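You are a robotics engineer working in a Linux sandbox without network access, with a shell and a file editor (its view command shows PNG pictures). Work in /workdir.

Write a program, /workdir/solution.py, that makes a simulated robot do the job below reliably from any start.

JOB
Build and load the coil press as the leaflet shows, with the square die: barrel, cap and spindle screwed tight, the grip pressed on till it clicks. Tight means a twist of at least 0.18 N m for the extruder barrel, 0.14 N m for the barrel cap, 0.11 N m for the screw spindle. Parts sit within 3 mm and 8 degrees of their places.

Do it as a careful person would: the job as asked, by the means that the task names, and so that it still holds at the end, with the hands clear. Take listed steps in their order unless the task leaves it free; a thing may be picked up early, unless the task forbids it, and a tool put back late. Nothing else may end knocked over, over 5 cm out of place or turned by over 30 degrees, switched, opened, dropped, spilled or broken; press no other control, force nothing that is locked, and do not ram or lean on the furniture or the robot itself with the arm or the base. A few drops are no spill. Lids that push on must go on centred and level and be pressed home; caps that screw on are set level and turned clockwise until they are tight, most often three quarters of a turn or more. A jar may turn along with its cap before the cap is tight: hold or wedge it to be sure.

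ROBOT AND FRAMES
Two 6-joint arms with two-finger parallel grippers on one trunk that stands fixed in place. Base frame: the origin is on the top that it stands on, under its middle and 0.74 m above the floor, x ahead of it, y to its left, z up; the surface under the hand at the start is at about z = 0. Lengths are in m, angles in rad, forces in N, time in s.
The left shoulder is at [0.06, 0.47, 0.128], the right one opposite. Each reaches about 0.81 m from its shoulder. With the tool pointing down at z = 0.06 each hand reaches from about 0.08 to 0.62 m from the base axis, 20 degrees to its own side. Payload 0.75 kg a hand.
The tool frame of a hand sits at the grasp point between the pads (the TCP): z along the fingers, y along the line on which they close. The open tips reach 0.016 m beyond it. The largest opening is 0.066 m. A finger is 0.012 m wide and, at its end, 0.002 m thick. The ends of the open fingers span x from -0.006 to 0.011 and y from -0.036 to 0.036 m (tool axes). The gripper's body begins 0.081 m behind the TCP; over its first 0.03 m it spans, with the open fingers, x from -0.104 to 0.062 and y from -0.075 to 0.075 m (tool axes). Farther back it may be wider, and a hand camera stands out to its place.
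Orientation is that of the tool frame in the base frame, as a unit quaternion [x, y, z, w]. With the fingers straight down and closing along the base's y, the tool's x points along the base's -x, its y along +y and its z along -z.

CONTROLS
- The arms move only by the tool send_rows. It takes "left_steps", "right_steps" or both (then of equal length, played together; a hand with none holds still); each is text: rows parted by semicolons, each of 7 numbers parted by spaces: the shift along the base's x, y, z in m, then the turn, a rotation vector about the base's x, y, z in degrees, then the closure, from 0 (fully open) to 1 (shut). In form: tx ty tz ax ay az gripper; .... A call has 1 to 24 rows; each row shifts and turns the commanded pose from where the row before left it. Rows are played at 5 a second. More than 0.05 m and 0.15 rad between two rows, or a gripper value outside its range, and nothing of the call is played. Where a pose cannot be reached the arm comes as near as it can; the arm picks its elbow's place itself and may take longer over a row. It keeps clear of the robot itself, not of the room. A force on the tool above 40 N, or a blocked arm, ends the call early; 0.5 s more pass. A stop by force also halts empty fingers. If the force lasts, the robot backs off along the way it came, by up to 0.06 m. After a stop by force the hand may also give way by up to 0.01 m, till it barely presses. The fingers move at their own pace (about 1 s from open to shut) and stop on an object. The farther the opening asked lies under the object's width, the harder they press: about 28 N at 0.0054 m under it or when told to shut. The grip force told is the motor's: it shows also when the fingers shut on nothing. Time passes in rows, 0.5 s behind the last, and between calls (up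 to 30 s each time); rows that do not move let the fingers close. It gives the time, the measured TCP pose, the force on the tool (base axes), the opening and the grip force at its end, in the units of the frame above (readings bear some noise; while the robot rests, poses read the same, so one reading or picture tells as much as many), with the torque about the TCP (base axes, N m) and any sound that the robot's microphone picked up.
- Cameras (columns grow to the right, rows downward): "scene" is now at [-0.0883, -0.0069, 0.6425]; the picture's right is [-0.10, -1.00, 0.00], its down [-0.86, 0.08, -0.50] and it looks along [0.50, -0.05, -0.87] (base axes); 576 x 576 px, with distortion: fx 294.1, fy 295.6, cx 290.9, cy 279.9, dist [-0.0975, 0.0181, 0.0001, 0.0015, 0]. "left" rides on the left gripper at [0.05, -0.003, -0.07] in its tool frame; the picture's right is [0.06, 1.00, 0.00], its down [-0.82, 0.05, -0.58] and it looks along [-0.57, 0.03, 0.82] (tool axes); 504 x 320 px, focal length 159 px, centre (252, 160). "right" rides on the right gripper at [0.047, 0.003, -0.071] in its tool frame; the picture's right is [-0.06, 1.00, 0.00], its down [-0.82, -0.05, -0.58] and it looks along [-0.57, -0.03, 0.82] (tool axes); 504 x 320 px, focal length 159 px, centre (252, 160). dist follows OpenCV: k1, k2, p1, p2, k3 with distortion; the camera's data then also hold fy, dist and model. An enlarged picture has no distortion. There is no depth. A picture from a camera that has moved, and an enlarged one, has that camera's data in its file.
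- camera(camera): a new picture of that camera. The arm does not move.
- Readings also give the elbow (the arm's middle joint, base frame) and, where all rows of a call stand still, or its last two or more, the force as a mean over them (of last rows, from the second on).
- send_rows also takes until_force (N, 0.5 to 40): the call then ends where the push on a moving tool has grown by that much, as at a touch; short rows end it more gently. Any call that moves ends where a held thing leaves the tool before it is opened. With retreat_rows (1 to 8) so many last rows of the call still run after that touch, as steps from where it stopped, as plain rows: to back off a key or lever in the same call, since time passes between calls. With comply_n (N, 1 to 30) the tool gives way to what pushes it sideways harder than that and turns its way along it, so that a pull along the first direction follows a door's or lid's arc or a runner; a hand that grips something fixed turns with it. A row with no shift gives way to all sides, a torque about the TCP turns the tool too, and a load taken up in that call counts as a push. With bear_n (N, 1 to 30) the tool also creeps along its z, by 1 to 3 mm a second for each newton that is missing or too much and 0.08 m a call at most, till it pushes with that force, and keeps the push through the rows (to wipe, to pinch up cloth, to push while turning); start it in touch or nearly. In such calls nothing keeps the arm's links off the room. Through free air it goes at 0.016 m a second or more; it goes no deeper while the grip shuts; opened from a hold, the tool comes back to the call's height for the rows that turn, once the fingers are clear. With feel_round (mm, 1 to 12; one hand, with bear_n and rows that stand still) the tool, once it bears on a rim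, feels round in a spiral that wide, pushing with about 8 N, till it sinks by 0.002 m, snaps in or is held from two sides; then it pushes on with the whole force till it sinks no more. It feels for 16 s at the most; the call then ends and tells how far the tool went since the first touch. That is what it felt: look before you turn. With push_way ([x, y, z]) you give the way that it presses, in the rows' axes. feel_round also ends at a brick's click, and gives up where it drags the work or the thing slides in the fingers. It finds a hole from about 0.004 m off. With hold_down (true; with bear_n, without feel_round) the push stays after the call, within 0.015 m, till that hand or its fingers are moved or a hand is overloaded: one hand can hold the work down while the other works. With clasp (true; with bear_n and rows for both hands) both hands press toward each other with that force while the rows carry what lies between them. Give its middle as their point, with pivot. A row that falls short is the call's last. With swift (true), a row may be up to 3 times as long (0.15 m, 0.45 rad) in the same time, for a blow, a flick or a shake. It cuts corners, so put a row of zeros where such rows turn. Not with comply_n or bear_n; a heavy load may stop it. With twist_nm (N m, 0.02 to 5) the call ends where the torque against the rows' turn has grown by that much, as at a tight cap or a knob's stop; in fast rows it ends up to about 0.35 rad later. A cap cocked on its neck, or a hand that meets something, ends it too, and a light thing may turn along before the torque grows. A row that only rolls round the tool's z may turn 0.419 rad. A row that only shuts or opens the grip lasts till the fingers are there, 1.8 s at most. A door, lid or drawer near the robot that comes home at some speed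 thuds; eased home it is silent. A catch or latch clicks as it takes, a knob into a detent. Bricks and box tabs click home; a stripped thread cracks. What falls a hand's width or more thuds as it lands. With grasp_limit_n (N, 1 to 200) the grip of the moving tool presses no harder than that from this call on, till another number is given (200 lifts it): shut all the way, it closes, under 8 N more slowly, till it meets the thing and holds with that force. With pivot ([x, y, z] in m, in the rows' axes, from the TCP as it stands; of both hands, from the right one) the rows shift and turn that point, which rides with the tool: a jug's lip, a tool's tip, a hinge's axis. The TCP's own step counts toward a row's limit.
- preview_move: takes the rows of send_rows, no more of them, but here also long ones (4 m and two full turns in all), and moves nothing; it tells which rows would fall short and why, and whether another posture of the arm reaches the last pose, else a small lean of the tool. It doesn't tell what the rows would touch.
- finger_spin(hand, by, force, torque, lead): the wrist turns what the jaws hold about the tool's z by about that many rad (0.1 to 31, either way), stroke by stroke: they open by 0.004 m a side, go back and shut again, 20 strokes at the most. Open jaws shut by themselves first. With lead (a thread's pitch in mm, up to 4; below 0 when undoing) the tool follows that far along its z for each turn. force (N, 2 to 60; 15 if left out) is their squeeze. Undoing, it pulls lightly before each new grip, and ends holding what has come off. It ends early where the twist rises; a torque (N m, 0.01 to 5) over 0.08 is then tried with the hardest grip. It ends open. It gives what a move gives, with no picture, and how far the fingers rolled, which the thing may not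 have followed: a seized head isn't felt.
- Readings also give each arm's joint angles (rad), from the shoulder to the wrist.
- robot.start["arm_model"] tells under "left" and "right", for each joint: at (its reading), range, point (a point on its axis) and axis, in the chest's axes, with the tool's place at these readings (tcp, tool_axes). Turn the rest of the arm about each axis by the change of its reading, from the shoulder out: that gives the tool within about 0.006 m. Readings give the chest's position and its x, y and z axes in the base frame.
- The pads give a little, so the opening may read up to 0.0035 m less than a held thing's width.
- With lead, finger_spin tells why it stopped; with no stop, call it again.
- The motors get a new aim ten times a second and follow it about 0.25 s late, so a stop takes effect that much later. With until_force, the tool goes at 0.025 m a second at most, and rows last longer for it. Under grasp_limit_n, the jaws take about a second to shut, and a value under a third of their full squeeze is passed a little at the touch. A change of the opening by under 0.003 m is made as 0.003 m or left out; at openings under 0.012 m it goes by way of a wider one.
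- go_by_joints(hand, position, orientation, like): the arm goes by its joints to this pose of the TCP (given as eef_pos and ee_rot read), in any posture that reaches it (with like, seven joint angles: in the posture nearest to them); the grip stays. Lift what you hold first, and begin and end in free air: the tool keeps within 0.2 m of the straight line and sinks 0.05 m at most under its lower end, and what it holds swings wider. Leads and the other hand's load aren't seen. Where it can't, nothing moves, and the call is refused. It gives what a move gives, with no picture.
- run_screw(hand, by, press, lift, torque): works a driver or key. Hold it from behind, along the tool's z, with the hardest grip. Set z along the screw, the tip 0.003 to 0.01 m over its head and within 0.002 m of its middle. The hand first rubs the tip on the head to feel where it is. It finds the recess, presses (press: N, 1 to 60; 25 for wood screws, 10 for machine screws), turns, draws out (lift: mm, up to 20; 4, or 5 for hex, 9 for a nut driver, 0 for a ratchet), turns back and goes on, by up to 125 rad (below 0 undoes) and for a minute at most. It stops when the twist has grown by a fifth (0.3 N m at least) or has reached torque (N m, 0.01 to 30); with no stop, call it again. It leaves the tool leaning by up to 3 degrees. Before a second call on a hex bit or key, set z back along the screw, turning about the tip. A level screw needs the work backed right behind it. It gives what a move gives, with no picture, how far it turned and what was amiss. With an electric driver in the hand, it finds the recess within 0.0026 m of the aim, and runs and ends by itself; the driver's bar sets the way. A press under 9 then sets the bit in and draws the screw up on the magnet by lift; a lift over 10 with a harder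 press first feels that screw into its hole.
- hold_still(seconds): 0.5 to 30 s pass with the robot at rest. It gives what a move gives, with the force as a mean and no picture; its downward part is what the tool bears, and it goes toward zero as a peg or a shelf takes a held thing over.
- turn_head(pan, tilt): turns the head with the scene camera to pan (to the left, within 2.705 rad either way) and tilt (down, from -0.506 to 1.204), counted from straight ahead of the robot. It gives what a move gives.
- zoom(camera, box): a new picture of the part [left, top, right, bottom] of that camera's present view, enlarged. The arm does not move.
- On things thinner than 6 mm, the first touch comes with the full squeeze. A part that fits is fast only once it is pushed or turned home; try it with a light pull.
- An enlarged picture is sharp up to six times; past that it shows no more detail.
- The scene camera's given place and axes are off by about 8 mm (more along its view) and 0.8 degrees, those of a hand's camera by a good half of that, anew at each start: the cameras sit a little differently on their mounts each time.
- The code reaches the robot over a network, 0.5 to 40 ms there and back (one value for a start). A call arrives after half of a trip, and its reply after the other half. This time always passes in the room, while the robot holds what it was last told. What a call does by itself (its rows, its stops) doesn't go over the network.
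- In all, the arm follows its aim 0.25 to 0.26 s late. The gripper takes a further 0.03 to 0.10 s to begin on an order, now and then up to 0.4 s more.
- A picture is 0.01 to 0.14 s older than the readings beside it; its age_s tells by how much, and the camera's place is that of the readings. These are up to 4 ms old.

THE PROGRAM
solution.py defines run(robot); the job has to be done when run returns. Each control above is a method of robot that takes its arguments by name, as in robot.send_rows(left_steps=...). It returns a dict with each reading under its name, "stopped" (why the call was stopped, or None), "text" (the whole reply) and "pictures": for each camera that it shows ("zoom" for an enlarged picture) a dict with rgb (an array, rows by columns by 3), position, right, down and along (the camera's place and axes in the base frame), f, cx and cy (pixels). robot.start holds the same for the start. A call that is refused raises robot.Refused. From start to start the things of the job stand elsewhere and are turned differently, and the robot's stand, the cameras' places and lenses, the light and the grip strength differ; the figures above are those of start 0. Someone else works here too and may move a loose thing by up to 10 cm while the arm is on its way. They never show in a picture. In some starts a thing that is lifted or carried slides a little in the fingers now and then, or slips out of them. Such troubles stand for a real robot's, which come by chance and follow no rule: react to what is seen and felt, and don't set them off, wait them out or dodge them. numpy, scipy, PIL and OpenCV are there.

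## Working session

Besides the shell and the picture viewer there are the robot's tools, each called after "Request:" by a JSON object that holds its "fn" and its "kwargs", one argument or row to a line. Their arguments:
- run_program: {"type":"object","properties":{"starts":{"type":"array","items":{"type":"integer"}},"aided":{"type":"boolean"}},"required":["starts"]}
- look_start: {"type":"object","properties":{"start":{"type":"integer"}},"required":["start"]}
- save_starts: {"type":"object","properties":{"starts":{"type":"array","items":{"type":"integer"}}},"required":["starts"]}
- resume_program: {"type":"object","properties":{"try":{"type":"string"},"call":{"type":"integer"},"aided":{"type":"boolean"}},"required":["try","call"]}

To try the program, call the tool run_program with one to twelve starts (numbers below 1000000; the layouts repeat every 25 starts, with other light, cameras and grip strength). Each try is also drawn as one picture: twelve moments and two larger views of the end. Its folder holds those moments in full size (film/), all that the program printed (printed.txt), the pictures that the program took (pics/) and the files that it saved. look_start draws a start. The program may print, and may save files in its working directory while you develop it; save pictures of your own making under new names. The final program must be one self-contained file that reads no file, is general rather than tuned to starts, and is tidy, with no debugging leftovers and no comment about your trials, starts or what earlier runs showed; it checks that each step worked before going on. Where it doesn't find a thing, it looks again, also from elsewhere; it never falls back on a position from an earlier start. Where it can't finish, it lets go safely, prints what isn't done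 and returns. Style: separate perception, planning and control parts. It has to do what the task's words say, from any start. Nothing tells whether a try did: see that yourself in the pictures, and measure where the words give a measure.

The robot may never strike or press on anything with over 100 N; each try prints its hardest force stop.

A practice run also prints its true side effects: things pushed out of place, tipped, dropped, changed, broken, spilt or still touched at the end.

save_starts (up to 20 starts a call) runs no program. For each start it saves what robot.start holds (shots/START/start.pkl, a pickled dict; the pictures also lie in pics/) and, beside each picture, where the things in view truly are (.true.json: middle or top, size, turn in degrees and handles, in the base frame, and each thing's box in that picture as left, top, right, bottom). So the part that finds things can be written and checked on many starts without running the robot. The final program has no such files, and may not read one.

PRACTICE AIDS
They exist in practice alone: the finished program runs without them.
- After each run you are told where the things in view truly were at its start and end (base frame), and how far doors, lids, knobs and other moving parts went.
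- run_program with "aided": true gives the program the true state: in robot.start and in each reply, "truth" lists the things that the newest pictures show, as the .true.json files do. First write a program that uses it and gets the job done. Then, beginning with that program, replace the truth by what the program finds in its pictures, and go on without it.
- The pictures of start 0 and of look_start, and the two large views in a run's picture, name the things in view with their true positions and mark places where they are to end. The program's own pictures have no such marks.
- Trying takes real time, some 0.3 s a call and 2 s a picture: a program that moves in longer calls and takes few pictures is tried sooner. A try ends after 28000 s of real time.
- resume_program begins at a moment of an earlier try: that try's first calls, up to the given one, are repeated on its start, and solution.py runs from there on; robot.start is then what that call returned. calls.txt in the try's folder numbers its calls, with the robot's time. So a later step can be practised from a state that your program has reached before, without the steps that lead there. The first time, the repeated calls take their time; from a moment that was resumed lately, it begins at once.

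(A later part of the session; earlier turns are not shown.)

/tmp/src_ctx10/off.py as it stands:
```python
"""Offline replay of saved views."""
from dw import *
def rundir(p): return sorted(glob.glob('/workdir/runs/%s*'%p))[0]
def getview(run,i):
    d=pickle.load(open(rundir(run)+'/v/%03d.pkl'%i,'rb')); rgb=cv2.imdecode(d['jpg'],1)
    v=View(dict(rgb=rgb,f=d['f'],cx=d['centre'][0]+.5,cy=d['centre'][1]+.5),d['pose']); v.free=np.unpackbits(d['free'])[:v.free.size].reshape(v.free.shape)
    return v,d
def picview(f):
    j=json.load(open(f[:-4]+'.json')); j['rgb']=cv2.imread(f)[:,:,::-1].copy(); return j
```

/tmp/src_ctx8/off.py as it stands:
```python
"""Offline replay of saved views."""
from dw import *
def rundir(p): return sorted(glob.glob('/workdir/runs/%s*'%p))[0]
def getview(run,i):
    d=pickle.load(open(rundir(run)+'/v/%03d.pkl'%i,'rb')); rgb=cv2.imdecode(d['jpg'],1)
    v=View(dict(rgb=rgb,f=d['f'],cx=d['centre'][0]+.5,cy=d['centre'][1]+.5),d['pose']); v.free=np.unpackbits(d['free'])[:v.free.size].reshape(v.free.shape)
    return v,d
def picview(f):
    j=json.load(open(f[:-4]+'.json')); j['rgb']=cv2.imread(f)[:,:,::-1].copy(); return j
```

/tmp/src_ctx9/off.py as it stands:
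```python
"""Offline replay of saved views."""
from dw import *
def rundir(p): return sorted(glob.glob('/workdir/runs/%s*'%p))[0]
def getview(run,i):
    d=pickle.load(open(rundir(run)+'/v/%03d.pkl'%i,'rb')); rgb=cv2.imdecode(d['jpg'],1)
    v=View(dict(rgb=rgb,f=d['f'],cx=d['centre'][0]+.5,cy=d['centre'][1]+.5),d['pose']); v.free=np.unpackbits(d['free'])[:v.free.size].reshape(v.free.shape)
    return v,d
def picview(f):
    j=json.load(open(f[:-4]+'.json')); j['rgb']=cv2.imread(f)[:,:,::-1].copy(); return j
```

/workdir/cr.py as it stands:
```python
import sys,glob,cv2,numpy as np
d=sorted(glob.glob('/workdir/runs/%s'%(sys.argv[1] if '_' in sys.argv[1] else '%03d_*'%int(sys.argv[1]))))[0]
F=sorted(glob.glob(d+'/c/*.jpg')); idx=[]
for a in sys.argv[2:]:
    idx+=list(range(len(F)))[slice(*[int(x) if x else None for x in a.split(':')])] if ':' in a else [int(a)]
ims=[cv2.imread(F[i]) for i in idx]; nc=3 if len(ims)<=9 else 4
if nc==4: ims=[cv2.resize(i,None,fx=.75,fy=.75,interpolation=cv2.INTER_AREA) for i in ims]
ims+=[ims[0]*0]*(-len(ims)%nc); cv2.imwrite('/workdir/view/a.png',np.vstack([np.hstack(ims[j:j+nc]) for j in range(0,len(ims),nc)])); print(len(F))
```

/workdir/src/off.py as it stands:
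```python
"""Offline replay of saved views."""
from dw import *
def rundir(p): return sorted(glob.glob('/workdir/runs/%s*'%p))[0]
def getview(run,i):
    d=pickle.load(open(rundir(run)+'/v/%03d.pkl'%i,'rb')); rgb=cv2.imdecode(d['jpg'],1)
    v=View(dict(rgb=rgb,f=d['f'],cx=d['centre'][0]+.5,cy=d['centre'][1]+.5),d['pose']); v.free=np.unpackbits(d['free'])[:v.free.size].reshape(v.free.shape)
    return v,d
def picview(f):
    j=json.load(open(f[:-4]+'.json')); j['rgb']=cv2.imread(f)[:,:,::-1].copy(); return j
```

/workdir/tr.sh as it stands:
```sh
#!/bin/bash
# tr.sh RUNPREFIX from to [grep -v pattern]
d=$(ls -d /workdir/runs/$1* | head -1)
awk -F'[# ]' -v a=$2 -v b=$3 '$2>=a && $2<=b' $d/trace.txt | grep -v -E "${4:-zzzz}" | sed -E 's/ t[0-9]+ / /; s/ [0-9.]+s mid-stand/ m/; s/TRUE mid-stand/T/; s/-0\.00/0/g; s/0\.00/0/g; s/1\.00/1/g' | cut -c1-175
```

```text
truly, at the start (base frame, m): extruder stand middle [0.53, -0.087, 0.046], turned -75.0 degrees; sealing ring middle [0.49, -0.345, 0.023], turned 90.0 degrees; square die middle [0.58, -0.295, 0.023], turned 90.0 degrees; terracotta clay plug middle [0.382, -0.143, 0.024], turned -175.0 degrees; white clay plug middle [0.398, -0.04, 0.024], turned 90.0 degrees; extruder piston middle [0.467, 0.14, 0.022], turned 71.0 degrees; extruder barrel middle [0.415, -0.238, 0.037], turned 154.0 degrees; barrel cap middle [0.637, 0.146, 0.023], turned -128.0 degrees; screw spindle middle [0.519, 0.258, 0.021], turned 53.0 degrees; black hand grip middle [0.578, 0.281, 0.018], turned -175.0 degrees; coil press leaflet middle [0.241, -0.05, 0.133], turned 92.0 degrees; coil press ware board middle [0.51, -0.075, 0.02], turned 90.0 degrees; strap die middle [0.58, -0.225, 0.023], turned 90.0 degrees; teal t-shirt middle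 [0.382, 0.415, 0.035], its own corners (two of the hem, then the upper outer ends) [[0.462, 0.409, 0.002], [0.383, 0.389, 0.001], [0.364, 0.513, 0.001], [0.442, 0.341, 0.003]], the middle of its top edge [0.289, 0.467, 0.002], 18% lying open; round die middle [0.58, -0.365, 0.023], turned 90.0 degrees; blue towel middle [0.322, -0.541, 0.019], its own corners [[0.266, -0.623, 0.001], [0.216, -0.476, 0.002], [0.312, -0.466, 0.029], [0.437, -0.581, 0.001]], 25% lying open
truly, at the end (base frame, m): extruder stand middle [0.529, -0.088, 0.046], turned -75.0 degrees; sealing ring middle [0.529, -0.087, 0.064], turned 143.0 degrees; terracotta clay plug middle [0.529, -0.088, 0.098], turned 74.0 degrees; white clay plug middle [0.53, -0.088, 0.122], turned 38.0 degrees; extruder piston middle [0.529, -0.087, 0.144], turned -19.0 degrees; extruder barrel middle [0.529, -0.088, 0.114], turned 179.0 degrees; barrel cap middle [0.529, -0.088, 0.161], turned -13.0 degrees; screw spindle middle [0.529, -0.088, 0.193], turned -138.0 degrees; black hand grip middle [0.529, -0.088, 0.227], turned 153.0 degrees; blue towel middle [0.322, -0.541, 0.019], its own corners [[0.266, -0.623, 0.001], [0.216, -0.476, 0.002], [0.312, -0.466, 0.029], [0.437, -0.581, 0.001]], 25% lying open; teal t-shirt middle [0.382, 0.415, 0.035], its own corners (two of the hem, then the upper outer ends) [[0.462, 0.409, 0.002], [0.383, 0.389, 0.001], [0.364, 0.513, 0.001], [0.442, 0.341, 0.003]], the middle of its top edge [0.289, 0.467, 0.002], 18% lying open; folded teal t-shirt middle [0.546, 0.668, 0.031], turned 91.0 degrees; folded teal t-shirt middle [0.537, 0.663, 0.01], turned 89.0 degrees; round die middle [0.579, -0.365, 0.023], turned 90.0 degrees
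#89 The sealing ring is in place.
#120 The square die is in place.
#127 Trouble: the extruder barrel is not where it was seen.
#276 The extruder barrel is down and turns no more under a twist of 0.23 N m.
#278 The extruder barrel is in place.
#307 The terracotta clay plug is in place.
#355 The white clay plug is in place.
#412 The extruder piston is in place.
#531 The barrel cap is down and turns no more under a twist of 0.18 N m.
#533 The barrel cap is in place.
#673 The screw spindle is down and turns no more under a twist of 0.14 N m.
#675 The screw spindle is in place.
#690 Trouble: the fingers missed the black hand grip.
#746 The black hand grip is in place.
#746 The coil press is built and loaded.

start 212: the program ran to its end; ended at 1561 s after 750 calls; force stops 1, the hardest at 40 N; side effects: none; picture: runs/054_start212/film.png
truly, at the start (base frame, m): extruder stand middle [0.553, -0.066, 0.046], turned -95.0 degrees; sealing ring middle [0.49, -0.345, 0.023], turned 90.0 degrees; square die middle [0.58, -0.295, 0.023], turned 90.0 degrees; terracotta clay plug middle [0.428, -0.029, 0.024], turned -89.0 degrees; white clay plug middle [0.381, -0.001, 0.024], turned -92.0 degrees; extruder piston middle [0.554, 0.083, 0.022], turned 142.0 degrees; extruder barrel middle [0.5, -0.445, 0.031], turned -87.0 degrees; barrel cap middle [0.475, 0.068, 0.023], turned -42.0 degrees; screw spindle middle [0.36, 0.3, 0.012], turned 92.0 degrees; black hand grip middle [0.539, 0.176, 0.022], turned -65.0 degrees; coil press leaflet middle [0.24, -0.025, 0.133], turned 91.0 degrees; coil press ware board middle [0.51, -0.075, 0.02], turned 90.0 degrees; strap die middle [0.58, -0.225, 0.023], turned 90.0 degrees; teal t-shirt middle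 [0.382, 0.415, 0.035], its own corners (two of the hem, then the upper outer ends) [[0.462, 0.409, 0.002], [0.383, 0.389, 0.001], [0.364, 0.513, 0.001], [0.442, 0.342, 0.003]], the middle of its top edge [0.289, 0.467, 0.002], 18% lying open
truly, at the end (base frame, m): extruder stand middle [0.549, -0.066, 0.046], turned -93.0 degrees; sealing ring middle [0.549, -0.066, 0.064], turned 8.0 degrees; terracotta clay plug middle [0.549, -0.066, 0.098], turned -155.0 degrees; white clay plug middle [0.549, -0.067, 0.122], turned 174.0 degrees; extruder piston middle [0.548, -0.066, 0.144], turned 30.0 degrees; extruder barrel middle [0.549, -0.066, 0.114], turned 76.0 degrees; barrel cap middle [0.549, -0.066, 0.161], turned 57.0 degrees; screw spindle middle [0.549, -0.066, 0.193], turned 58.0 degrees; black hand grip middle [0.549, -0.066, 0.227], turned -147.0 degrees; blue towel middle [0.323, -0.541, 0.019], its own corners [[0.266, -0.623, 0.001], [0.216, -0.476, 0.002], [0.312, -0.466, 0.029], [0.437, -0.581, 0.001]], 25% lying open; teal t-shirt middle [0.382, 0.415, 0.035], its own corners (two of the hem, then the upper outer ends) [[0.462, 0.409, 0.002], [0.383, 0.389, 0.001], [0.364, 0.513, 0.001], [0.442, 0.342, 0.003]], the middle of its top edge [0.289, 0.467, 0.002], 18% lying open; folded teal t-shirt middle [0.545, 0.668, 0.031], turned 91.0 degrees; folded teal t-shirt middle [0.537, 0.663, 0.01], turned 89.0 degrees; round die middle [0.579, -0.365, 0.023], turned 90.0 degrees
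#100 The sealing ring is in place.
#135 The square die is in place.
#142 Trouble: the extruder barrel does not lie as it was seen.
#273 The extruder barrel is down and turns no more under a twist of 0.23 N m.
#275 The extruder barrel is in place.
#309 The terracotta clay plug is in place.
#340 The white clay plug is in place.
#391 The extruder piston is in place.
#514 The barrel cap is down and turns no more under a twist of 0.18 N m.
#516 The barrel cap is in place.
#692 The screw spindle is down and turns no more under a twist of 0.14 N m.
#694 The screw spindle is in place.
#748 The black hand grip is in place.
#748 The coil press is built and loaded.

start 216: the program ran to its end; ended at 1779 s after 868 calls; force stops 0; side effects: none; picture: runs/054_start216/film.png
truly, at the start (base frame, m): extruder stand middle [0.53, -0.075, 0.046], turned 90.0 degrees; sealing ring middle [0.49, -0.345, 0.023], turned 90.0 degrees; square die middle [0.58, -0.295, 0.023], turned 90.0 degrees; terracotta clay plug middle [0.419, 0.005, 0.024], turned -152.0 degrees; white clay plug middle [0.389, 0.146, 0.024], turned 22.0 degrees; extruder piston middle [0.486, 0.157, 0.022], turned 19.0 degrees; extruder barrel middle [0.413, -0.293, 0.037], turned -29.0 degrees; barrel cap middle [0.495, 0.064, 0.023], turned 24.0 degrees; screw spindle middle [0.488, 0.209, 0.024], turned 133.0 degrees; black hand grip middle [0.651, 0.189, 0.019], turned -112.0 degrees; coil press leaflet middle [0.221, -0.064, 0.133], turned 89.0 degrees; strap die middle [0.58, -0.225, 0.023], turned 90.0 degrees; round die middle [0.58, -0.365, 0.023], turned 90.0 degrees; coil press ware board middle [0.51, -0.075, 0.02], turned 90.0 degrees; blue towel middle [0.322,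 -0.541, 0.019], its own corners [[0.266, -0.623, 0.001], [0.216, -0.476, 0.002], [0.312, -0.466, 0.029], [0.437, -0.581, 0.001]], 25% lying open; teal t-shirt middle [0.382, 0.415, 0.035], its own corners (two of the hem, then the upper outer ends) [[0.462, 0.409, 0.002], [0.383, 0.389, 0.001], [0.364, 0.513, 0.001], [0.442, 0.341, 0.003]], the middle of its top edge [0.289, 0.467, 0.002], 18% lying open
truly, at the end (base frame, m): extruder stand middle [0.529, -0.075, 0.046], turned 90.0 degrees; sealing ring middle [0.53, -0.076, 0.064], turned 86.0 degrees; terracotta clay plug middle [0.528, -0.075, 0.098], turned 162.0 degrees; white clay plug middle [0.528, -0.076, 0.122], turned -37.0 degrees; extruder piston middle [0.529, -0.076, 0.144], turned -38.0 degrees; extruder barrel middle [0.529, -0.075, 0.114], turned -14.0 degrees; barrel cap middle [0.529, -0.075, 0.162], turned -170.0 degrees; screw spindle middle [0.529, -0.075, 0.193], turned -132.0 degrees; black hand grip middle [0.529, -0.075, 0.227], turned 108.0 degrees; blue towel middle [0.322, -0.541, 0.019], its own corners [[0.266, -0.623, 0.001], [0.216, -0.476, 0.002], [0.312, -0.466, 0.029], [0.437, -0.581, 0.001]], 25% lying open; teal t-shirt middle [0.382, 0.415, 0.035], its own corners (two of the hem, then the upper outer ends) [[0.462, 0.409, 0.002], [0.383, 0.389, 0.001], [0.364, 0.513, 0.001], [0.442, 0.341, 0.003]], the middle of its top edge [0.289, 0.467, 0.002], 18% lying open; folded teal t-shirt middle [0.546, 0.668, 0.031], turned 91.0 degrees; folded teal t-shirt middle [0.537, 0.663, 0.01], turned 89.0 degrees; round die middle [0.579, -0.365, 0.023], turned 90.0 degrees
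#82 Trouble: stopped in row 7 (right hand): the held thing left the tool; the commanded pose is now the measured one.
#83 Trouble: the sealing ring slipped out of the fingers.
#122 The sealing ring is in place.
#156 The square die is in place.
#284 The extruder barrel is down and turns no more under a twist of 0.23 N m.
#286 The extruder barrel is in place.
#317 The terracotta clay plug is in place.
#326 Trouble: the white clay plug does not lie as it was seen.
#387 The white clay plug is in place.
#444 The extruder piston is in place.
#589 The barrel cap is down and turns no more under a twist of 0.18 N m.
#591 The barrel cap is in place.
#741 The screw spindle is down and turns no more under a twist of 0.14 N m.
#743 The screw spindle is in place.
#783 Trouble: the black hand grip slipped out of the fingers.
#809 Trouble: stopped in row 10 (right hand): the held thing left the tool; the commanded pose is now the measured one.
#810 Trouble: the black hand grip slipped out of the fingers.
#843 The black hand grip stayed on the rim.
#866 The black hand grip is in place.
#866 The coil press is built and loaded.

start 218: the program ran to its end; ended at 1546 s after 697 calls; force stops 0; side effects: none; picture: runs/054_start218/film.png
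truly, at the start (base frame, m): extruder stand middle [0.55, -0.076, 0.046], turned 96.0 degrees; sealing ring middle [0.539, -0.348, 0.023], turned 96.0 degrees; square die middle [0.623, -0.289, 0.023], turned 96.0 degrees; terracotta clay plug middle [0.621, 0.066, 0.024], turned 7.0 degrees; white clay plug middle [0.407, -0.037, 0.024], turned 112.0 degrees; extruder piston middle [0.523, 0.138, 0.022], turned -25.0 degrees; extruder barrel middle [0.447, -0.297, 0.037], turned 125.0 degrees; barrel cap middle [0.408, 0.116, 0.023], turned -68.0 degrees; screw spindle middle [0.527, 0.237, 0.024], turned 2.0 degrees; black hand grip middle [0.461, 0.262, 0.021], turned -5.0 degrees; coil press leaflet middle [0.232, 0.031, 0.133], turned 88.0 degrees; strap die middle [0.616, -0.22, 0.023], turned 96.0 degrees; coil press ware board middle [0.53, -0.078, 0.02], turned 96.0 degrees; round die middle [0.63, -0.359, 0.023], turned 96.0 degrees; blue towel middle [0.322, -0.541, 0.019], its own corners [[0.266, -0.623, 0.001], [0.216, -0.476, 0.002], [0.312, -0.466, 0.029], [0.437, -0.581, 0.001]], 25% lying open; teal t-shirt middle [0.382, 0.415, 0.035], its own corners (two of the hem, then the upper outer ends) [[0.462, 0.409, 0.002], [0.383, 0.389, 0.001], [0.364, 0.513, 0.001], [0.442, 0.341, 0.003]], the middle of its top edge [0.289, 0.467, 0.002], 18% lying open
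truly, at the end (base frame, m): extruder stand middle [0.548, -0.078, 0.046], turned 95.0 degrees; sealing ring middle [0.548, -0.079, 0.064], turned 67.0 degrees; terracotta clay plug middle [0.548, -0.078, 0.098], turned -83.0 degrees; white clay plug middle [0.549, -0.077, 0.122], turned 43.0 degrees; extruder piston middle [0.549, -0.078, 0.144], turned -105.0 degrees; extruder barrel middle [0.548, -0.078, 0.114], turned 114.0 degrees; barrel cap middle [0.548, -0.078, 0.161], turned 92.0 degrees; screw spindle middle [0.548, -0.078, 0.193], turned -165.0 degrees; black hand grip middle [0.548, -0.078, 0.227], turned 160.0 degrees; blue towel middle [0.322, -0.541, 0.019], its own corners [[0.266, -0.623, 0.001], [0.216, -0.476, 0.002], [0.312, -0.466, 0.029], [0.437, -0.581, 0.001]], 25% lying open; teal t-shirt middle [0.382, 0.415, 0.035], its own corners (two of the hem, then the upper outer ends) [[0.462, 0.409, 0.002], [0.383, 0.389, 0.001], [0.364, 0.513, 0.001], [0.442, 0.341, 0.003]], the middle of its top edge [0.289, 0.467, 0.002], 18% lying open; folded teal t-shirt middle [0.546, 0.668, 0.031], turned 91.0 degrees; folded teal t-shirt middle [0.537, 0.663, 0.01], turned 89.0 degrees
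#97 The sealing ring is in place.
#124 The square die is in place.
#131 Trouble: the extruder barrel does not lie as it was seen.
#236 The extruder barrel is down and turns no more under a twist of 0.23 N m.
#238 The extruder barrel is in place.
#297 The terracotta clay plug is in place.
#325 The white clay plug is in place.
#379 The extruder piston is in place.
#475 The barrel cap is down and turns no more under a twist of 0.18 N m.
#477 The barrel cap is in place.
#633 The screw spindle is down and turns no more under a twist of 0.14 N m.
#635 The screw spindle is in place.
#695 The black hand grip is in place.
#695 The coil press is built and loaded.

start 220: the program ran to its end; ended at 1395 s after 686 calls; force stops 0; side effects: none; picture: runs/054_start220/film.png
truly, at the start (base frame, m): extruder stand middle [0.53, -0.075, 0.046], turned 90.0 degrees; sealing ring middle [0.49, -0.345, 0.023], turned 90.0 degrees; square die middle [0.58, -0.295, 0.023], turned 90.0 degrees; terracotta clay plug middle [0.559, 0.051, 0.024], turned -113.0 degrees; white clay plug middle [0.402, 0.13, 0.024], turned -138.0 degrees; extruder piston middle [0.397, 0.034, 0.022], turned -43.0 degrees; extruder barrel middle [0.439, -0.275, 0.037], turned 178.0 degrees; barrel cap middle [0.681, 0.115, 0.011], turned -163.0 degrees; screw spindle middle [0.516, 0.287, 0.012], turned 53.0 degrees; black hand grip middle [0.586, 0.262, 0.022], turned 142.0 degrees; coil press leaflet middle [0.206, 0.016, 0.133], turned 90.0 degrees; coil press ware board middle [0.51, -0.075, 0.02], turned 90.0 degrees; teal t-shirt middle [0.382, 0.415, 0.035], its own corners (two of the hem, then the upper outer ends) [[0.462, 0.409, 0.002], [0.383, 0.389, 0.001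], [0.364, 0.513, 0.001], [0.442, 0.341, 0.003]], the middle of its top edge [0.289, 0.467, 0.002], 18% lying open; strap die middle [0.58, -0.225, 0.023], turned 90.0 degrees; round die middle [0.58, -0.365, 0.023], turned 90.0 degrees; blue towel middle [0.322, -0.541, 0.019], its own corners [[0.266, -0.623, 0.001], [0.216, -0.476, 0.002], [0.312, -0.466, 0.029], [0.437, -0.581, 0.001]], 25% lying open
truly, at the end (base frame, m): extruder stand middle [0.529, -0.076, 0.046], turned 90.0 degrees; sealing ring middle [0.529, -0.077, 0.064], turned 84.0 degrees; terracotta clay plug middle [0.529, -0.076, 0.098], turned 131.0 degrees; white clay plug middle [0.529, -0.076, 0.122], turned -172.0 degrees; extruder piston middle [0.529, -0.076, 0.144], turned -77.0 degrees; extruder barrel middle [0.529, -0.076, 0.114], turned 12.0 degrees; barrel cap middle [0.529, -0.076, 0.161], turned -95.0 degrees; screw spindle middle [0.529, -0.076, 0.193], turned -133.0 degrees; black hand grip middle [0.529, -0.076, 0.227], turned 87.0 degrees; blue towel middle [0.322, -0.541, 0.019], its own corners [[0.266, -0.623, 0.001], [0.216, -0.476, 0.002], [0.312, -0.466, 0.029], [0.437, -0.581, 0.001]], 25% lying open; teal t-shirt middle [0.382, 0.415, 0.035], its own corners (two of the hem, then the upper outer ends) [[0.462, 0.409, 0.002], [0.383, 0.389, 0.001], [0.364, 0.513, 0.001], [0.442, 0.341, 0.003]], the middle of its top edge [0.289, 0.467, 0.002], 18% lying open; folded teal t-shirt middle [0.546, 0.668, 0.031], turned 91.0 degrees; folded teal t-shirt middle [0.537, 0.663, 0.01], turned 89.0 degrees; round die middle [0.58, -0.365, 0.023], turned 90.0 degrees
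#94 The sealing ring is in place.
#123 The square die is in place.
#224 The extruder barrel is down and turns no more under a twist of 0.23 N m.
#226 The extruder barrel is in place.
#286 The terracotta clay plug is in place.
#315 The white clay plug is in place.
#344 The extruder piston is in place.
#476 The barrel cap is down and turns no more under a twist of 0.18 N m.
#478 The barrel cap is in place.
#622 The screw spindle is down and turns no more under a twist of 0.14 N m.
#624 The screw spindle is in place.
#684 The black hand grip is in place.
#684 The coil press is built and loaded.

start 221: the program ran to its end; ended at 1497 s after 725 calls; force stops 0; side effects: none; picture: runs/054_start221/film.png
truly, at the start (base frame, m): extruder stand middle [0.53, -0.075, 0.046], turned 90.0 degrees; sealing ring middle [0.49, -0.345, 0.023], turned 90.0 degrees; square die middle [0.58, -0.295, 0.023], turned 90.0 degrees; terracotta clay plug middle [0.474, 0.118, 0.024], turned -108.0 degrees; white clay plug middle [0.411, 0.13, 0.024], turned 74.0 degrees; extruder piston middle [0.368, 0.045, 0.016], turned 107.0 degrees; extruder barrel middle [0.415, -0.223, 0.037], turned 24.0 degrees; barrel cap middle [0.605, 0.103, 0.023], turned -82.0 degrees; screw spindle middle [0.457, 0.301, 0.012], turned 44.0 degrees; black hand grip middle [0.541, 0.185, 0.022], turned -97.0 degrees; coil press leaflet middle [0.211, -0.032, 0.133], turned 93.0 degrees; strap die middle [0.58, -0.225, 0.023], turned 90.0 degrees; coil press ware board middle [0.51, -0.075, 0.02], turned 90.0 degrees; round die middle [0.58, -0.365, 0.023], turned 90.0 degrees; teal t-shirt middle [0.382, 0.415, 0.035], its own corners (two of the hem, then the upper outer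 ends) [[0.462, 0.409, 0.002], [0.383, 0.389, 0.001], [0.364, 0.513, 0.001], [0.442, 0.342, 0.003]], the middle of its top edge [0.289, 0.467, 0.002], 18% lying open; blue towel middle [0.323, -0.541, 0.019], its own corners [[0.266, -0.623, 0.001], [0.216, -0.476, 0.002], [0.312, -0.466, 0.029], [0.437, -0.581, 0.001]], 25% lying open
truly, at the end (base frame, m): extruder stand middle [0.528, -0.076, 0.046], turned 95.0 degrees; sealing ring middle [0.528, -0.077, 0.064], turned 73.0 degrees; terracotta clay plug middle [0.529, -0.077, 0.098], turned -179.0 degrees; white clay plug middle [0.528, -0.076, 0.122], turned -1.0 degrees; extruder piston middle [0.529, -0.076, 0.144], turned 17.0 degrees; extruder barrel middle [0.528, -0.076, 0.114], turned 109.0 degrees; barrel cap middle [0.528, -0.076, 0.162], turned 25.0 degrees; screw spindle middle [0.528, -0.076, 0.193], turned 138.0 degrees; black hand grip middle [0.528, -0.076, 0.227], turned -159.0 degrees; blue towel middle [0.323, -0.541, 0.019], its own corners [[0.266, -0.623, 0.001], [0.216, -0.476, 0.002], [0.312, -0.466, 0.029], [0.437, -0.581, 0.001]], 25% lying open; teal t-shirt middle [0.382, 0.415, 0.035], its own corners (two of the hem, then the upper outer ends) [[0.462, 0.409, 0.002], [0.383, 0.389, 0.001], [0.364, 0.513, 0.001], [0.444, 0.342, 0.003]], the middle of its top edge [0.289, 0.467, 0.002], 18% lying open; folded teal t-shirt middle [0.545, 0.668, 0.031], turned 91.0 degrees; folded teal t-shirt middle [0.537, 0.663, 0.01], turned 89.0 degrees; round die middle [0.58, -0.365, 0.023], turned 90.0 degrees
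#92 The sealing ring is in place.
#119 The square die is in place.
#218 The extruder barrel is down and turns no more under a twist of 0.23 N m.
#220 The extruder barrel is in place.
#271 The terracotta clay plug is in place.
#322 The white clay plug is in place.
#353 The extruder piston is in place.
#484 The barrel cap is down and turns no more under a twist of 0.18 N m.
#486 The barrel cap is in place.
#505 Trouble: the fingers missed the screw spindle.
#659 The screw spindle is down and turns no more under a twist of 0.14 N m.
#661 The screw spindle is in place.
#723 The black hand grip is in place.
#723 The coil press is built and loaded.
```

```bash
cd /workdir; ./tr.sh 054_start185 703 880 'foot|shut' | cut -c1-165
```

```text
#703 >> The screw spindle is in place.
#703 checkpoint 8 call 703
#703 ===== black hand grip wall 1427
#703   delivery l cost inf 0.4s
#703   delivery r cost inf 0.1s
#709  c124 l ck hand grip [582.2 211.0 18.0](-0.01 0 1) e0.82 c1 s0.80 d [8.9 0.2 2.7] m [108.1 332.5 14.6] T [102.0 331.0 10.0] y-102 t0
#709   delivery l cost inf 0.3s
#709   ferry left 2.7 s cost 10.2
#709 PICK l black hand grip cost 10.2 lean 24 tool [ 0.35 -0.2  -0.91] -> [412.9 90.7 12.0](0 0 1)
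#713  c125 l ck hand grip [579.7 212.4 14.8](0 0 1) e0.83 c1 s0.82 d [-3.9 0.9 0.8] m [105.7 333.9 11.4] T [102.0 331.0 10.0] y-102 t0
#718  c126 l ck hand grip [579.4 212.8 55.0](0 -0.01 1) e0.86 c1 s0.72 d [-0.9 0.1 -1.0] m [105.3 334.2 51.6] T [102.0 331.0 51.0] y-102 t0
#718 held [8.7 -0.0 21.5](-0.41 -0.01 -0.91) op 0.0548
#718 picked held [8.7 -0.0 21.5](-0.41 -0.01 -0.91) op 0.0548
#718 LAY l black hand grip [412.9 90.7 12.0](0 0 1)
#720  c127 l ck hand grip [412.4 91.8 52.7](0 -0.01 1) e0.85 c1 s0.70 d [-0.0 0.0 0.0] m [-61.7 213.2 49.3] T [-63.0 208.0 49.0] y-119 t0
#720 held [8.8 -0.1 21.5](-0.41 -0.01 -0.91) op 0.0548
#724   delivery l cost inf 0.4s
#724   delivery r cost inf 1.6s
#727  c128 l ck hand grip [414.3 91.7 20.3](0.03 -0.08 1) e0.71 c0.98 s0.70 d [0.8 1.5 6.2] m [-59.5 212.4 16.8] T [-62.0 205.0 10.0] y-119 t0
#727   delivery l cost inf 0.4s
#727   ferry left 2.1 s cost 10.2
#727 PICK l black hand grip cost 10.2 lean 0 tool [ 0. -0. -1.] -> [412.9 90.7 12.0](0 0 1)
#730  c129 l ck hand grip [415.1 91.7 19.3](-0.02 -0.02 1) e0.61 c1 s0.64 d [-1.4 2.1 5.3] m [-59.2 213.0 15.9] T [-62.0 205.0 10.0] y-119 t0
#736  c130 l ck hand grip [416.8 89.9 55.9](-0.02 0 1) e0.79 c1 s0.72 d [1.5 -1.9 -3.8] m [-57.4 211.3 52.5] T [-62.0 206.0 52.0] y-119 t0
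#736 held [2.0 0.1 24.5](0 -0.01 -1) op 0.0547
#736 picked held [2.0 0.1 24.5](0 -0.01 -1) op 0.0547
#736 LAY l black hand grip [412.9 90.7 12.0](0 0 1)
#738  c131 l ck hand grip [414.0 90.8 48.1](-0.01 -0.01 1) e0.79 c1 s0.73 d [0.0 0.0 -0.0] m [-60.1 212.2 44.8] T [-64.0 207.0 44.0] y-116 t0
#738 held [2.0 0.1 24.5](0 -0.02 -1) op 0.0547
#742   delivery l cost inf 0.4s
#742   delivery r cost inf 1.4s
#745  c132 l ck hand grip [416.1 88.8 24.2](-0.36 0.35 0.87) e0.70 c0.98 s0.67 d [-1.0 1.5 8.7] m [-61.5 213.8 19.5] T [-65.0 207.0 10.0] y-116 t0
#746  c133 l ck hand grip [411.8 93.0 21.2](0 0 1) e0.62 c0.92 s0.58 d [-0.7 0.7 -1.7] m [-62.3 214.5 17.8] T [-65.0 207.0 10.0] y-116 t0
#746   delivery l cost inf 0.4s
#746   ferry left 2.3 s cost 10.2
#746 PICK l black hand grip cost 10.2 lean 0 tool [-0. -0. -1.] -> [412.9 90.7 12.0](0 0 1)
#749  c134 l ck hand grip [412.4 93.2 19.4](-0.02 -0.02 1) e0.66 c1 s0.68 d [-1.4 1.7 5.4] m [-61.8 214.4 16.1] T [-65.0 207.0 10.0] y-116 t0
#754  c135 l ck hand grip [415.1 91.1 55.4](-0.01 -0.01 1) e0.80 c1 s0.72 d [1.4 -1.5 -3.8] m [-59.1 212.5 52.0] T [-63.0 207.0 51.0] y-117 t0
#754 held [1.3 0.2 22.7](0 -0.02 -1) op 0.0548
#754 picked held [1.3 0.2 22.7](0 -0.02 -1) op 0.0548
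#754 LAY l black hand grip [412.9 90.7 12.0](0 0 1)
#756  c136 l ck hand grip [413.5 89.1 50.8](-0.01 -0.01 1) e0.80 c1 s0.72 d [0.0 -0.0 -0.0] m [-60.6 210.5 47.4] T [-65.0 205.0 47.0] y-113 t0
#756 held [1.3 0.1 22.7](0 -0.02 -1) op 0.0548
#760   delivery l cost inf 0.4s
#760   delivery r cost inf 1.4s
#763  c137 l ck hand grip [415.0 89.3 24.6](-0.36 0.36 0.86) e0.70 c0.98 s0.66 d [-1.0 1.5 8.9] m [-62.6 214.4 19.8] T [-65.0 207.0 10.0] y-113 t0
#764  c138 l ck hand grip [410.8 93.5 21.1](0 0 1) e0.63 c0.94 s0.58 d [-0.6 0.6 -2.1] m [-63.2 215.0 17.7] T [-65.0 207.0 10.0] y-113 t0
#764   delivery l cost inf 0.5s
#764   ferry left 2.9 s cost 10.2
#764 PICK l black hand grip cost 10.2 lean 0 tool [-0. -0. -1.] -> [412.9 90.7 12.0](0 0 1)
#767  c139 l ck hand grip [411.6 93.9 19.3](-0.01 -0.02 1) e0.65 c1 s0.65 d [-1.2 1.9 5.3] m [-62.6 215.2 16.0] T [-65.0 207.0 10.0] y-113 t0
#774  c140 l ck hand grip [411.2 93.5 50.8](0 -0.02 1) e0.81 c1 s0.74 d [1.0 -1.3 -3.5] m [-62.8 214.7 47.4] T [-67.0 209.0 46.0] y-114 t1
#774 held [2.8 -0.1 24.6](-0.01 -0.01 -1) op 0.0551
#774 picked held [2.8 -0.1 24.6](-0.01 -0.01 -1) op 0.0551
#774 LAY l black hand grip [412.9 90.7 12.0](0 0 1)
#776  c141 l ck hand grip [413.9 91.2 48.5](-0.01 -0.02 1) e0.82 c1 s0.74 d [0.0 -0.0 -0.1] m [-60.2 212.5 45.1] T [-64.0 207.0 44.0] y-110 t0
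#776 held [2.8 -0.1 24.6](0 -0.01 -1) op 0.0551
#780   delivery l cost inf 0.5s
#780   delivery r cost inf 1.4s
#783  c142 l ck hand grip [414.2 90.3 16.9](-0.01 -0.01 1) e0.72 c0.98 s0.66 d [0.4 0.2 2.4] m [-60.0 211.6 13.6] T [-64.0 206.0 10.0] y-110 t0
#783   delivery l cost inf 0.4s
#783   ferry left 2.7 s cost 10.2
#783 PICK l black hand grip cost 10.2 lean 0 tool [-0. -0. -1.] -> [412.9 90.7 12.0](0 0 1)
#786  c143 l ck hand grip [415.0 90.2 16.0](-0.02 -0.01 1) e0.65 c1 s0.65 d [-0.0 0.6 2.0] m [-59.2 211.6 12.6] T [-64.0 206.0 10.0] y-110 t0
#791  c144 l ck hand grip [414.8 90.0 53.8](0 -0.02 1) e0.84 c1 s0.73 d [-0.1 0.3 -1.9] m [-59.3 211.3 50.4] T [-63.0 206.0 50.0] y-110 t0
#791 held [3.8 -0.1 21.6](-0.01 -0.01 -1) op 0.0552
#791 picked held [3.8 -0.1 21.6](-0.01 -0.01 -1) op 0.0552
#791 LAY l black hand grip [412.9 90.7 12.0](0 0 1)
#793  c145 l ck hand grip [411.7 90.2 51.5](0 -0.01 1) e0.85 c1 s0.73 d [0.0 -0.0 -0.0] m [-62.4 211.6 48.1] T [-66.0 206.0 47.0] y-107 t0
#793 held [3.8 -0.1 21.6](-0.01 -0.01 -1) op 0.0552
#797 >> Trouble: no grasp of the black hand grip reaches the press.
#797   delivery l cost inf 0.5s
#797   delivery r cost inf 1.5s
#800  c146 l ck hand grip [411.7 93.2 21.4](0 -0.03 1) e0.68 c0.98 s0.67 d [-1.6 2.8 7.2] m [-62.3 214.4 18.0] T [-64.0 206.0 10.0] y-107 t0
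#800   delivery l cost inf 0.4s
#800   ferry left 3.0 s cost 10.2
#800 PICK l black hand grip cost 10.2 lean 0 tool [-0. -0. -1.] -> [412.9 90.7 12.0](0 0 1)
#803  c147 l ck hand grip [414.5 90.5 15.8](-0.02 0 1) e0.67 c1 s0.65 d [0.7 -0.7 1.8] m [-59.7 211.9 12.4] T [-64.0 206.0 10.0] y-107 t0
#811  c148 l ck hand grip [413.4 91.2 52.9](-0.01 -0.01 1) e0.85 c1 s0.73 d [-0.1 0.5 -1.8] m [-60.8 212.6 49.5] T [-65.0 207.0 49.0] y-107 t0
#811 held [3.5 0.1 21.9](0.01 -0.02 -1) op 0.0551
#811 picked held [3.5 0.1 21.9](0.01 -0.02 -1) op 0.0551
#811 LAY l black hand grip [412.9 90.7 12.0](0 0 1)
#813  c149 l ck hand grip [412.6 90.8 50.8](-0.02 0 1) e0.85 c1 s0.73 d [-0.0 0.0 0.0] m [-61.7 212.2 47.4] T [-66.0 207.0 47.0] y-104 t1
#813 held [3.6 0.1 21.9](0.01 -0.02 -1) op 0.0551
#817   delivery l cost inf 0.5s
#817   delivery r cost inf 1.3s
#820  c150 l ck hand grip [413.1 91.8 17.4](-0.01 -0.02 1) e0.71 c0.98 s0.67 d [0.1 0.4 3.1] m [-61.0 213.1 14.1] T [-65.0 207.0 10.0] y-103 t0
#820   delivery l cost inf 0.5s
#820   ferry left 2.5 s cost 10.2
#820 PICK l black hand grip cost 10.2 lean 0 tool [-0. -0. -1.] -> [412.9 90.7 12.0](0 0 1)
#823  c151 l ck hand grip [413.0 92.6 17.8](-0.01 -0.06 1) e0.66 c1 s0.65 d [-1.1 1.2 3.8] m [-61.1 213.5 14.5] T [-65.0 207.0 10.0] y-103 t0
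#829  c152 l ck hand grip [412.1 90.6 54.5](-0.01 -0.02 1) e0.80 c1 s0.72 d [0.4 -0.5 -3.6] m [-62.1 211.8 51.1] T [-66.0 206.0 50.0] y-103 t0
#829 held [3.7 0.2 23.9](-0.01 -0.02 -1) op 0.055
#829 picked held [3.7 0.2 23.9](-0.01 -0.02 -1) op 0.055
#829 LAY l black hand grip [412.9 90.7 12.0](0 0 1)
#831  c153 l ck hand grip [412.9 91.7 48.6](-0.02 -0.02 1) e0.78 c1 s0.71 d [0.1 -0.0 -0.1] m [-61.3 212.9 45.2] T [-65.0 208.0 44.0] y-100 t1
#831 held [3.5 0.2 24.1](0 -0.02 -1) op 0.055
#835   delivery l cost inf 0.5s
#835   delivery r cost inf 1.5s
#838  c154 l ck hand grip [416.6 88.3 24.2](-0.35 0.35 0.87) e0.69 c0.98 s0.66 d [-1.0 1.7 8.3] m [-60.9 213.2 19.5] T [-64.0 206.0 10.0] y-99 t0
#839  c155 l ck hand grip [414.3 90.6 16.6](0 0 1) e0.60 c0.92 s0.54 d [1.2 -1.2 -6.2] m [-59.8 212.0 13.3] T [-64.0 206.0 10.0] y-99 t0
#839   delivery l cost inf 0.5s
#839   ferry left 3.0 s cost 10.2
#839 PICK l black hand grip cost 10.2 lean 0 tool [-0. -0. -1.] -> [412.9 90.7 12.0](0 0 1)
#842  c156 l ck hand grip [414.0 90.9 16.9](0 -0.03 1) e0.67 c1 s0.65 d [-0.9 0.7 2.9] m [-59.9 212.0 13.6] T [-64.0 206.0 10.0] y-99 t0
#847  c157 l ck hand grip [415.7 90.0 56.4](-0.01 -0.02 1) e0.79 c1 s0.70 d [0.1 -0.3 -2.8] m [-58.4 211.3 53.0] T [-62.0 206.0 52.0] y-99 t0
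#847 held [2.9 0.1 21.8](-0.01 -0.02 -1) op 0.0547
#847 picked held [2.9 0.1 21.8](-0.01 -0.02 -1) op 0.0547
#847 LAY l black hand grip [412.9 90.7 12.0](0 0 1)
#849  c158 l ck hand grip [412.4 90.3 50.7](0 -0.02 1) e0.81 c1 s0.71 d [-0.1 0.0 0.0] m [-61.6 211.5 47.3] T [-66.0 206.0 46.0] y-96 t0
#849 held [3.0 0.1 21.8](-0.01 -0.02 -1) op 0.0547
#853   delivery l cost inf 0.5s
#853   delivery r cost inf 1.1s
#856  c159 l ck hand grip [416.3 88.2 24.0](-0.35 0.35 0.87) e0.69 c0.98 s0.65 d [-0.7 1.1 8.2] m [-61.3 213.2 19.3] T [-64.0 206.0 10.0] y-96 t0
#857  c160 l ck hand grip [412.1 92.4 21.0](0 0 1) e0.59 c0.93 s0.58 d [-0.6 0.7 -1.7] m [-61.9 213.8 17.6] T [-64.0 206.0 10.0] y-96 t0
#857   delivery l cost inf 0.4s
#857   ferry left 2.9 s cost 10.2
#857 PICK l black hand grip cost 10.2 lean -20 tool [ 0.12 -0.12 -0.99] -> [412.9 90.7 12.0](0 0 1)
#860  c161 l ck hand grip [416.8 88.1 23.6](-0.52 0.42 0.74) e0.51 c1 s0.50 d [-1.1 0.6 -1.7] m [-62.4 213.7 17.7] T [-64.0 206.0 10.0] y-96 t0
#866 >> Trouble: the fingers missed the black hand grip.
#866   delivery l cost inf 0.1s
#866   delivery r cost inf 0.3s
#869  c162 l ck hand grip [430.0 99.1 22.9](0.01 -0.03 1) e0.71 c0.98 s0.70 d [19.5 5.6 -0.8] m [-44.0 220.2 19.5] T [-44.0 212.0 10.0] y-93 t0
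#869   delivery l cost inf 0.4s
#869   ferry left 2.8 s cost 10.2
#869 PICK l black hand grip cost 10.2 lean 15 tool [ 0.2  -0.17 -0.97] -> [412.9 90.7 12.0](0 0 1)
#872  c163 l ck hand grip [433.3 95.9 15.6](-0.01 0 1) e0.77 c1 s0.75 d [-0.2 -1.1 1.6] m [-40.8 217.3 12.2] T [-44.0 212.0 10.0] y-93 t0
#879  c164 l ck hand grip [431.7 96.6 56.0](0 -0.01 1) e0.79 c1 s0.70 d [-0.5 0.7 -1.1] m [-42.4 218.0 52.7] T [-45.0 213.0 52.0] y-92 t0
#879 held [8.0 0.0 21.4](-0.26 -0.01 -0.96) op 0.0548
#879 picked held [8.0 0.0 21.4](-0.26 -0.01 -0.96) op 0.0548
#879 LAY l black hand grip [412.9 90.7 12.0](0 0 1)
```

```bash
cd /workdir && ./tr.sh 054_start167 60 150 'foot|delivery' | cut -c1-170
```

```text
#61  c12 r stand [459.6 -138.6 12.5](0 -0.01 1) e0.69 c0.75 s0.58 d [0.7 0.7 -0.0] 0.6s
#64  c13 r stand [461.1 -138.8 12.6](-0.01 -0.01 1) e0.66 c0.57 s0.48 d [1.8 0.7 0.7] 0.5s
#64 by stand True
#64 calibrated right [-1.74 -0.06  0.1   2.81  1.02 -1.53] [-1.1 -3.4 0.7]
#64 checkpoint setup call 64
#64 checkpoint 0 call 64
#64 ===== sealing ring wall 354
#67  c14 r sealing ring [486.9 -350.8 19.9](0.01 -0.01 1) e0.86 c0.99 s0.84 d [-1.6 0.0 0.4] m [29.3 -207.7 10.3] T [32.0 -207.0 11.0] y90 t0
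#68  c15 r ruder barrel [336.8 -333.6 29.4](0.99 -0.14 0.10) e0.56 c0.50 s0.18 d [0.1 -4.7 -0.3] m [-74.0 -197.0 22.1] T [-70.0 -194.0 20.0] y79 t90
#68 PICK r sealing ring cost 0.3 lean 0 tool [ 0. -0. -1.] -> [457.7 -143.1 80.0](0 0 1)
#71  c16 r sealing ring [486.6 -351.2 19.8](0 -0.01 1) e0.86 c1 s0.70 d [-0.4 -0.3 -0.1] m [28.9 -208.0 10.2] T [32.0 -207.0 11.0] y90 t0
#74 shut 20 op 11.4 F 20
#76 >> Trouble: the fingers missed the sealing ring.
#79  c17 r sealing ring [486.8 -351.1 19.6](0 -0.01 1) e0.85 c0.99 s0.83 d [0.2 0.0 -0.2] m [29.1 -208.0 10.0] T [32.0 -207.0 11.0] y90 t0
#80  c18 r ruder barrel [344.5 -306.0 40.0](0.97 -0.22 0.02) e0.35 c1 s0.28 d [7.2 18.9 6.3] m [-66.9 -173.5 28.7] T [-70.0 -194.0 20.0] y79 t90
#80 PICK r sealing ring cost 0.3 lean 0 tool [-0. -0. -1.] -> [457.7 -143.1 80.0](0 0 1)
#83  c19 r sealing ring [486.9 -351.1 19.8](0 -0.01 1) e0.86 c1 s0.70 d [0.1 0.0 0.2] m [29.2 -208.0 10.2] T [32.0 -207.0 11.0] y90 t0
#86 shut 20 op 11.4 F 19
#88 >> Trouble: the fingers missed the sealing ring.
#91  c20 r sealing ring [486.6 -350.9 19.8](0 -0.01 1) e0.86 c0.99 s0.83 d [-0.3 0.2 0.1] m [29.0 -207.8 10.3] T [32.0 -207.0 11.0] y90 t0
#92  c21 r ruder barrel [336.7 -328.0 26.9](0.97 -0.20 0.12) e0.62 c0.50 s0.19 d [-0.6 -1.9 -1.7] m [-74.7 -194.2 20.7] T [-70.0 -194.0 20.0] y79 t90
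#92 PICK r sealing ring cost 0.3 lean 0 tool [ 0. -0. -1.] -> [457.7 -143.1 80.0](0 0 1)
#95  c22 r sealing ring [486.7 -350.9 19.6](0 -0.02 1) e0.87 c1 s0.71 d [0.1 -0.0 -0.2] m [29.1 -207.8 10.0] T [32.0 -207.0 11.0] y90 t0
#98 shut 20 op 11.3 F 20
#100 >> Trouble: the fingers missed the sealing ring.
#103  c23 r sealing ring [486.8 -351.0 19.6](0.01 -0.01 1) e0.85 c0.99 s0.83 d [0.1 -0.0 0.1] m [29.2 -207.9 10.1] T [32.0 -207.0 11.0] y90 t0
#104  c24 r ruder barrel [337.9 -328.4 32.9](0.98 -0.20 -0.03) e0.69 c0.50 s0.18 d [1.0 -2.2 -2.7] m [-73.1 -194.6 19.7] T [-70.0 -194.0 20.0] y79 t90
#104 PICK r sealing ring cost 0.3 lean 0 tool [ 0. -0. -1.] -> [457.7 -143.1 80.0](0 0 1)
#107  c25 r sealing ring [486.7 -350.8 19.8](0 -0.01 1) e0.86 c1 s0.70 d [-0.1 0.2 0.2] m [29.1 -207.7 10.3] T [32.0 -207.0 11.0] y90 t0
#110 shut 20 op 11.3 F 16
#112 >> Trouble: the fingers missed the sealing ring.
#115  c26 r sealing ring [486.7 -351.1 19.5](0 -0.01 1) e0.85 c0.99 s0.83 d [-0.1 -0.3 -0.3] m [29.0 -208.0 9.9] T [32.0 -207.0 11.0] y90 t0
#116  c27 r ruder barrel [342.4 -323.8 32.3](0.99 -0.12 0.07) e0.39 c0.50 s0.19 d [6.0 6.1 1.0] m [-68.1 -186.2 23.4] T [-70.0 -194.0 20.0] y79 t90
#116 PICK r sealing ring cost 0.3 lean 0 tool [-0. -0. -1.] -> [457.7 -143.1 80.0](0 0 1)
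#119  c28 r sealing ring [486.7 -351.1 19.7](0 -0.01 1) e0.87 c1 s0.71 d [0.0 0.1 0.3] m [29.0 -207.9 10.2] T [32.0 -207.0 11.0] y90 t0
#122 shut 20 op 11.3 F 20
#124 >> Trouble: the fingers missed the sealing ring.
#127  c29 r sealing ring [486.8 -351.0 19.5](0 0 1) e0.85 c0.99 s0.82 d [0.1 0.1 -0.2] m [29.1 -207.8 9.9] T [32.0 -207.0 11.0] y90 t0
#128  c30 r ruder barrel [338.8 -329.4 38.6](0.98 -0.20 0.04) e0.61 c0.50 s0.18 d [1.7 -3.6 6.3] m [-72.4 -195.9 28.7] T [-70.0 -194.0 20.0] y79 t90
#128 PICK r sealing ring cost 0.3 lean 0 tool [-0. -0. -1.] -> [457.7 -143.1 80.0](0 0 1)
#131  c31 r sealing ring [486.7 -351.1 19.6](0 -0.01 1) e0.85 c1 s0.69 d [-0.1 -0.2 0.1] m [29.0 -208.0 10.1] T [32.0 -207.0 11.0] y90 t0
#134 shut 20 op 11.4 F 20
#136 >> Trouble: the fingers missed the sealing ring.
#139  c32 r sealing ring [487.0 -350.9 19.6](0 -0.01 1) e0.85 c0.99 s0.83 d [0.3 0.2 -0.1] m [29.3 -207.8 10.0] T [32.0 -207.0 11.0] y90 t0
#140  c33 r ruder barrel [337.1 -328.2 27.7](0.97 -0.20 0.12) e0.57 c0.50 s0.18 d [-0.3 -2.3 -0.8] m [-74.4 -194.6 21.6] T [-70.0 -194.0 20.0] y79 t90
#140 PICK r sealing ring cost 0.3 lean 0 tool [ 0. -0. -1.] -> [457.7 -143.1 80.0](0 0 1)
#143  c34 r sealing ring [486.8 -351.0 19.6](0 -0.01 1) e0.87 c1 s0.71 d [-0.2 -0.1 0.0] m [29.1 -207.9 10.0] T [32.0 -207.0 11.0] y90 t0
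#146 shut 20 op 4.3 F 20
#148  c35 r sealing ring [489.5 -349.9 60.5](-0.02 -0.01 1) e0.76 c1 s0.51 d [0.2 2.9 -0.9] m [31.8 -206.8 51.0] T [35.0 -205.0 52.0] y93 t0
#148 held [2.8 -24.4 17.6](0.02 0 -1) op 043
#148 picked held [2.8 -24.4 17.6](0.02 0 -1) op 043
#150  c36 r stand [455.6 -142.9 10.8](0.01 -0.01 1) e0.69 c1 s0.70 d [-1.8 -0.2 -1.2] 0.5s
```

```bash
cd /workdir && python cr.py 054_start167 14 16 31 34 && cat exp/o3.py
```

```text
141
import sys; sys.path.insert(0,'/workdir/src')
from off import *
from dw import _f
w=pickle.load(open(rundir('050_start135')+'/ck_setup.pkl','rb')); fix(w); L,R=w.arms
for a in w.arms: a.chain.shoulder=np.array([.06,.47*np.sign(a.chain.shoulder[1]),.128])
S.quiet=True
def world(s):
    f=glob.glob('/workdir/shots/%d/pics/*scene*.true.json'%s)[0]
    t=json.load(open(f)); t=t['things'] if isinstance(t,dict) else t
    d={x['name']:x for x in t}; W=World(); w.world=W; W.places[MAST]=Pose()
    def P(n,z=None):
        x=d[n]; c=np.array(x.get('centre') or x['top']); return Pose(rot_z(np.radians(x['yaw'])),[*c[:2],z])
    flip=s in(8,13)
    W.places[BOARD]=Pose(rot_z(np.pi/2),(0.19,-.025,0) if flip else (.51,-.075,0))
    if 'coil press leaflet' in d: W.places[LEAFLET]=P('coil press leaflet',0)
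    W.places[STAND]=P('extruder stand',.012)
    for p in CHARGE+[CAP,GRIP]:
        if p.name in d: q=P(p.name,0); W.places[p]=q.shifted(W.floor(q.p)*Z)
    for p in (ROUND_DIE,STRAP_DIE):
        if p.name in d: W.places[p]=P(p.name,.018)
    cov=np.zeros((260,375),np.uint8)
    for x in t:
        if 'corners' in x:
            c=np.array(x['corners']+x['own_corners'])[:,:2]; px=(np.array(AREA[1])-c)/.0032
            cv2.fillConvexPoly(cov,cv2.convexHull(px[:,::-1].astype(np.int32)),1)
    if cov.any(): W.places[Part('cloths',None,Heap(cov,.0032))]=Pose(rot_z(np.pi),[*AREA[1],0])
    return W,d
def test(W,p):
    t0=time.time()
    c=[Planner(W,a).delivery(p,W.places[p]).cost for a in w.arms]
    a=w.by_nearness(W.places[p].p)[0]
    fc=_f(W,p,a,w.builder,c[a is R]+.5).cost if min(c)>2.1 else 0
    return '%.1f/%.1f%s'%(*c,' F%.1f'%fc if fc else '')+(' %.0fs'%(time.time()-t0) if time.time()-t0>10 else '')
if __name__=='__main__':
  for s in map(int,sys.argv[1:]):
    W,d=world(s); st=W.places[STAND]; out=[]
    for p in CHARGE+[CAP,SPINDLE,GRIP]:
        W.built=ORDER[:ORDER.index(p)]; W.move_press(st)
        if p is SPINDLE and p.name in d:
            r=[]
            for az in around(3,s):
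                m=np.array(d[p.name]['centre']); ax=unit(heading(az)+.16*Z); Q=Pose(turn_onto(Z,ax),m-ax*.039)
                Q=Q.shifted((W.floor(m)-Q(p.shape.hull)[:,2].min())*Z); W.places[p]=Q; r.append(test(W,p))
            out.append('spi '+', '.join(r))
        elif p in W.places: out.append('%s %s'%(p.name.split()[-1][:3],test(W,p)))
    print(s,' | '.join(out).replace('inf','-'),flush=True)
```

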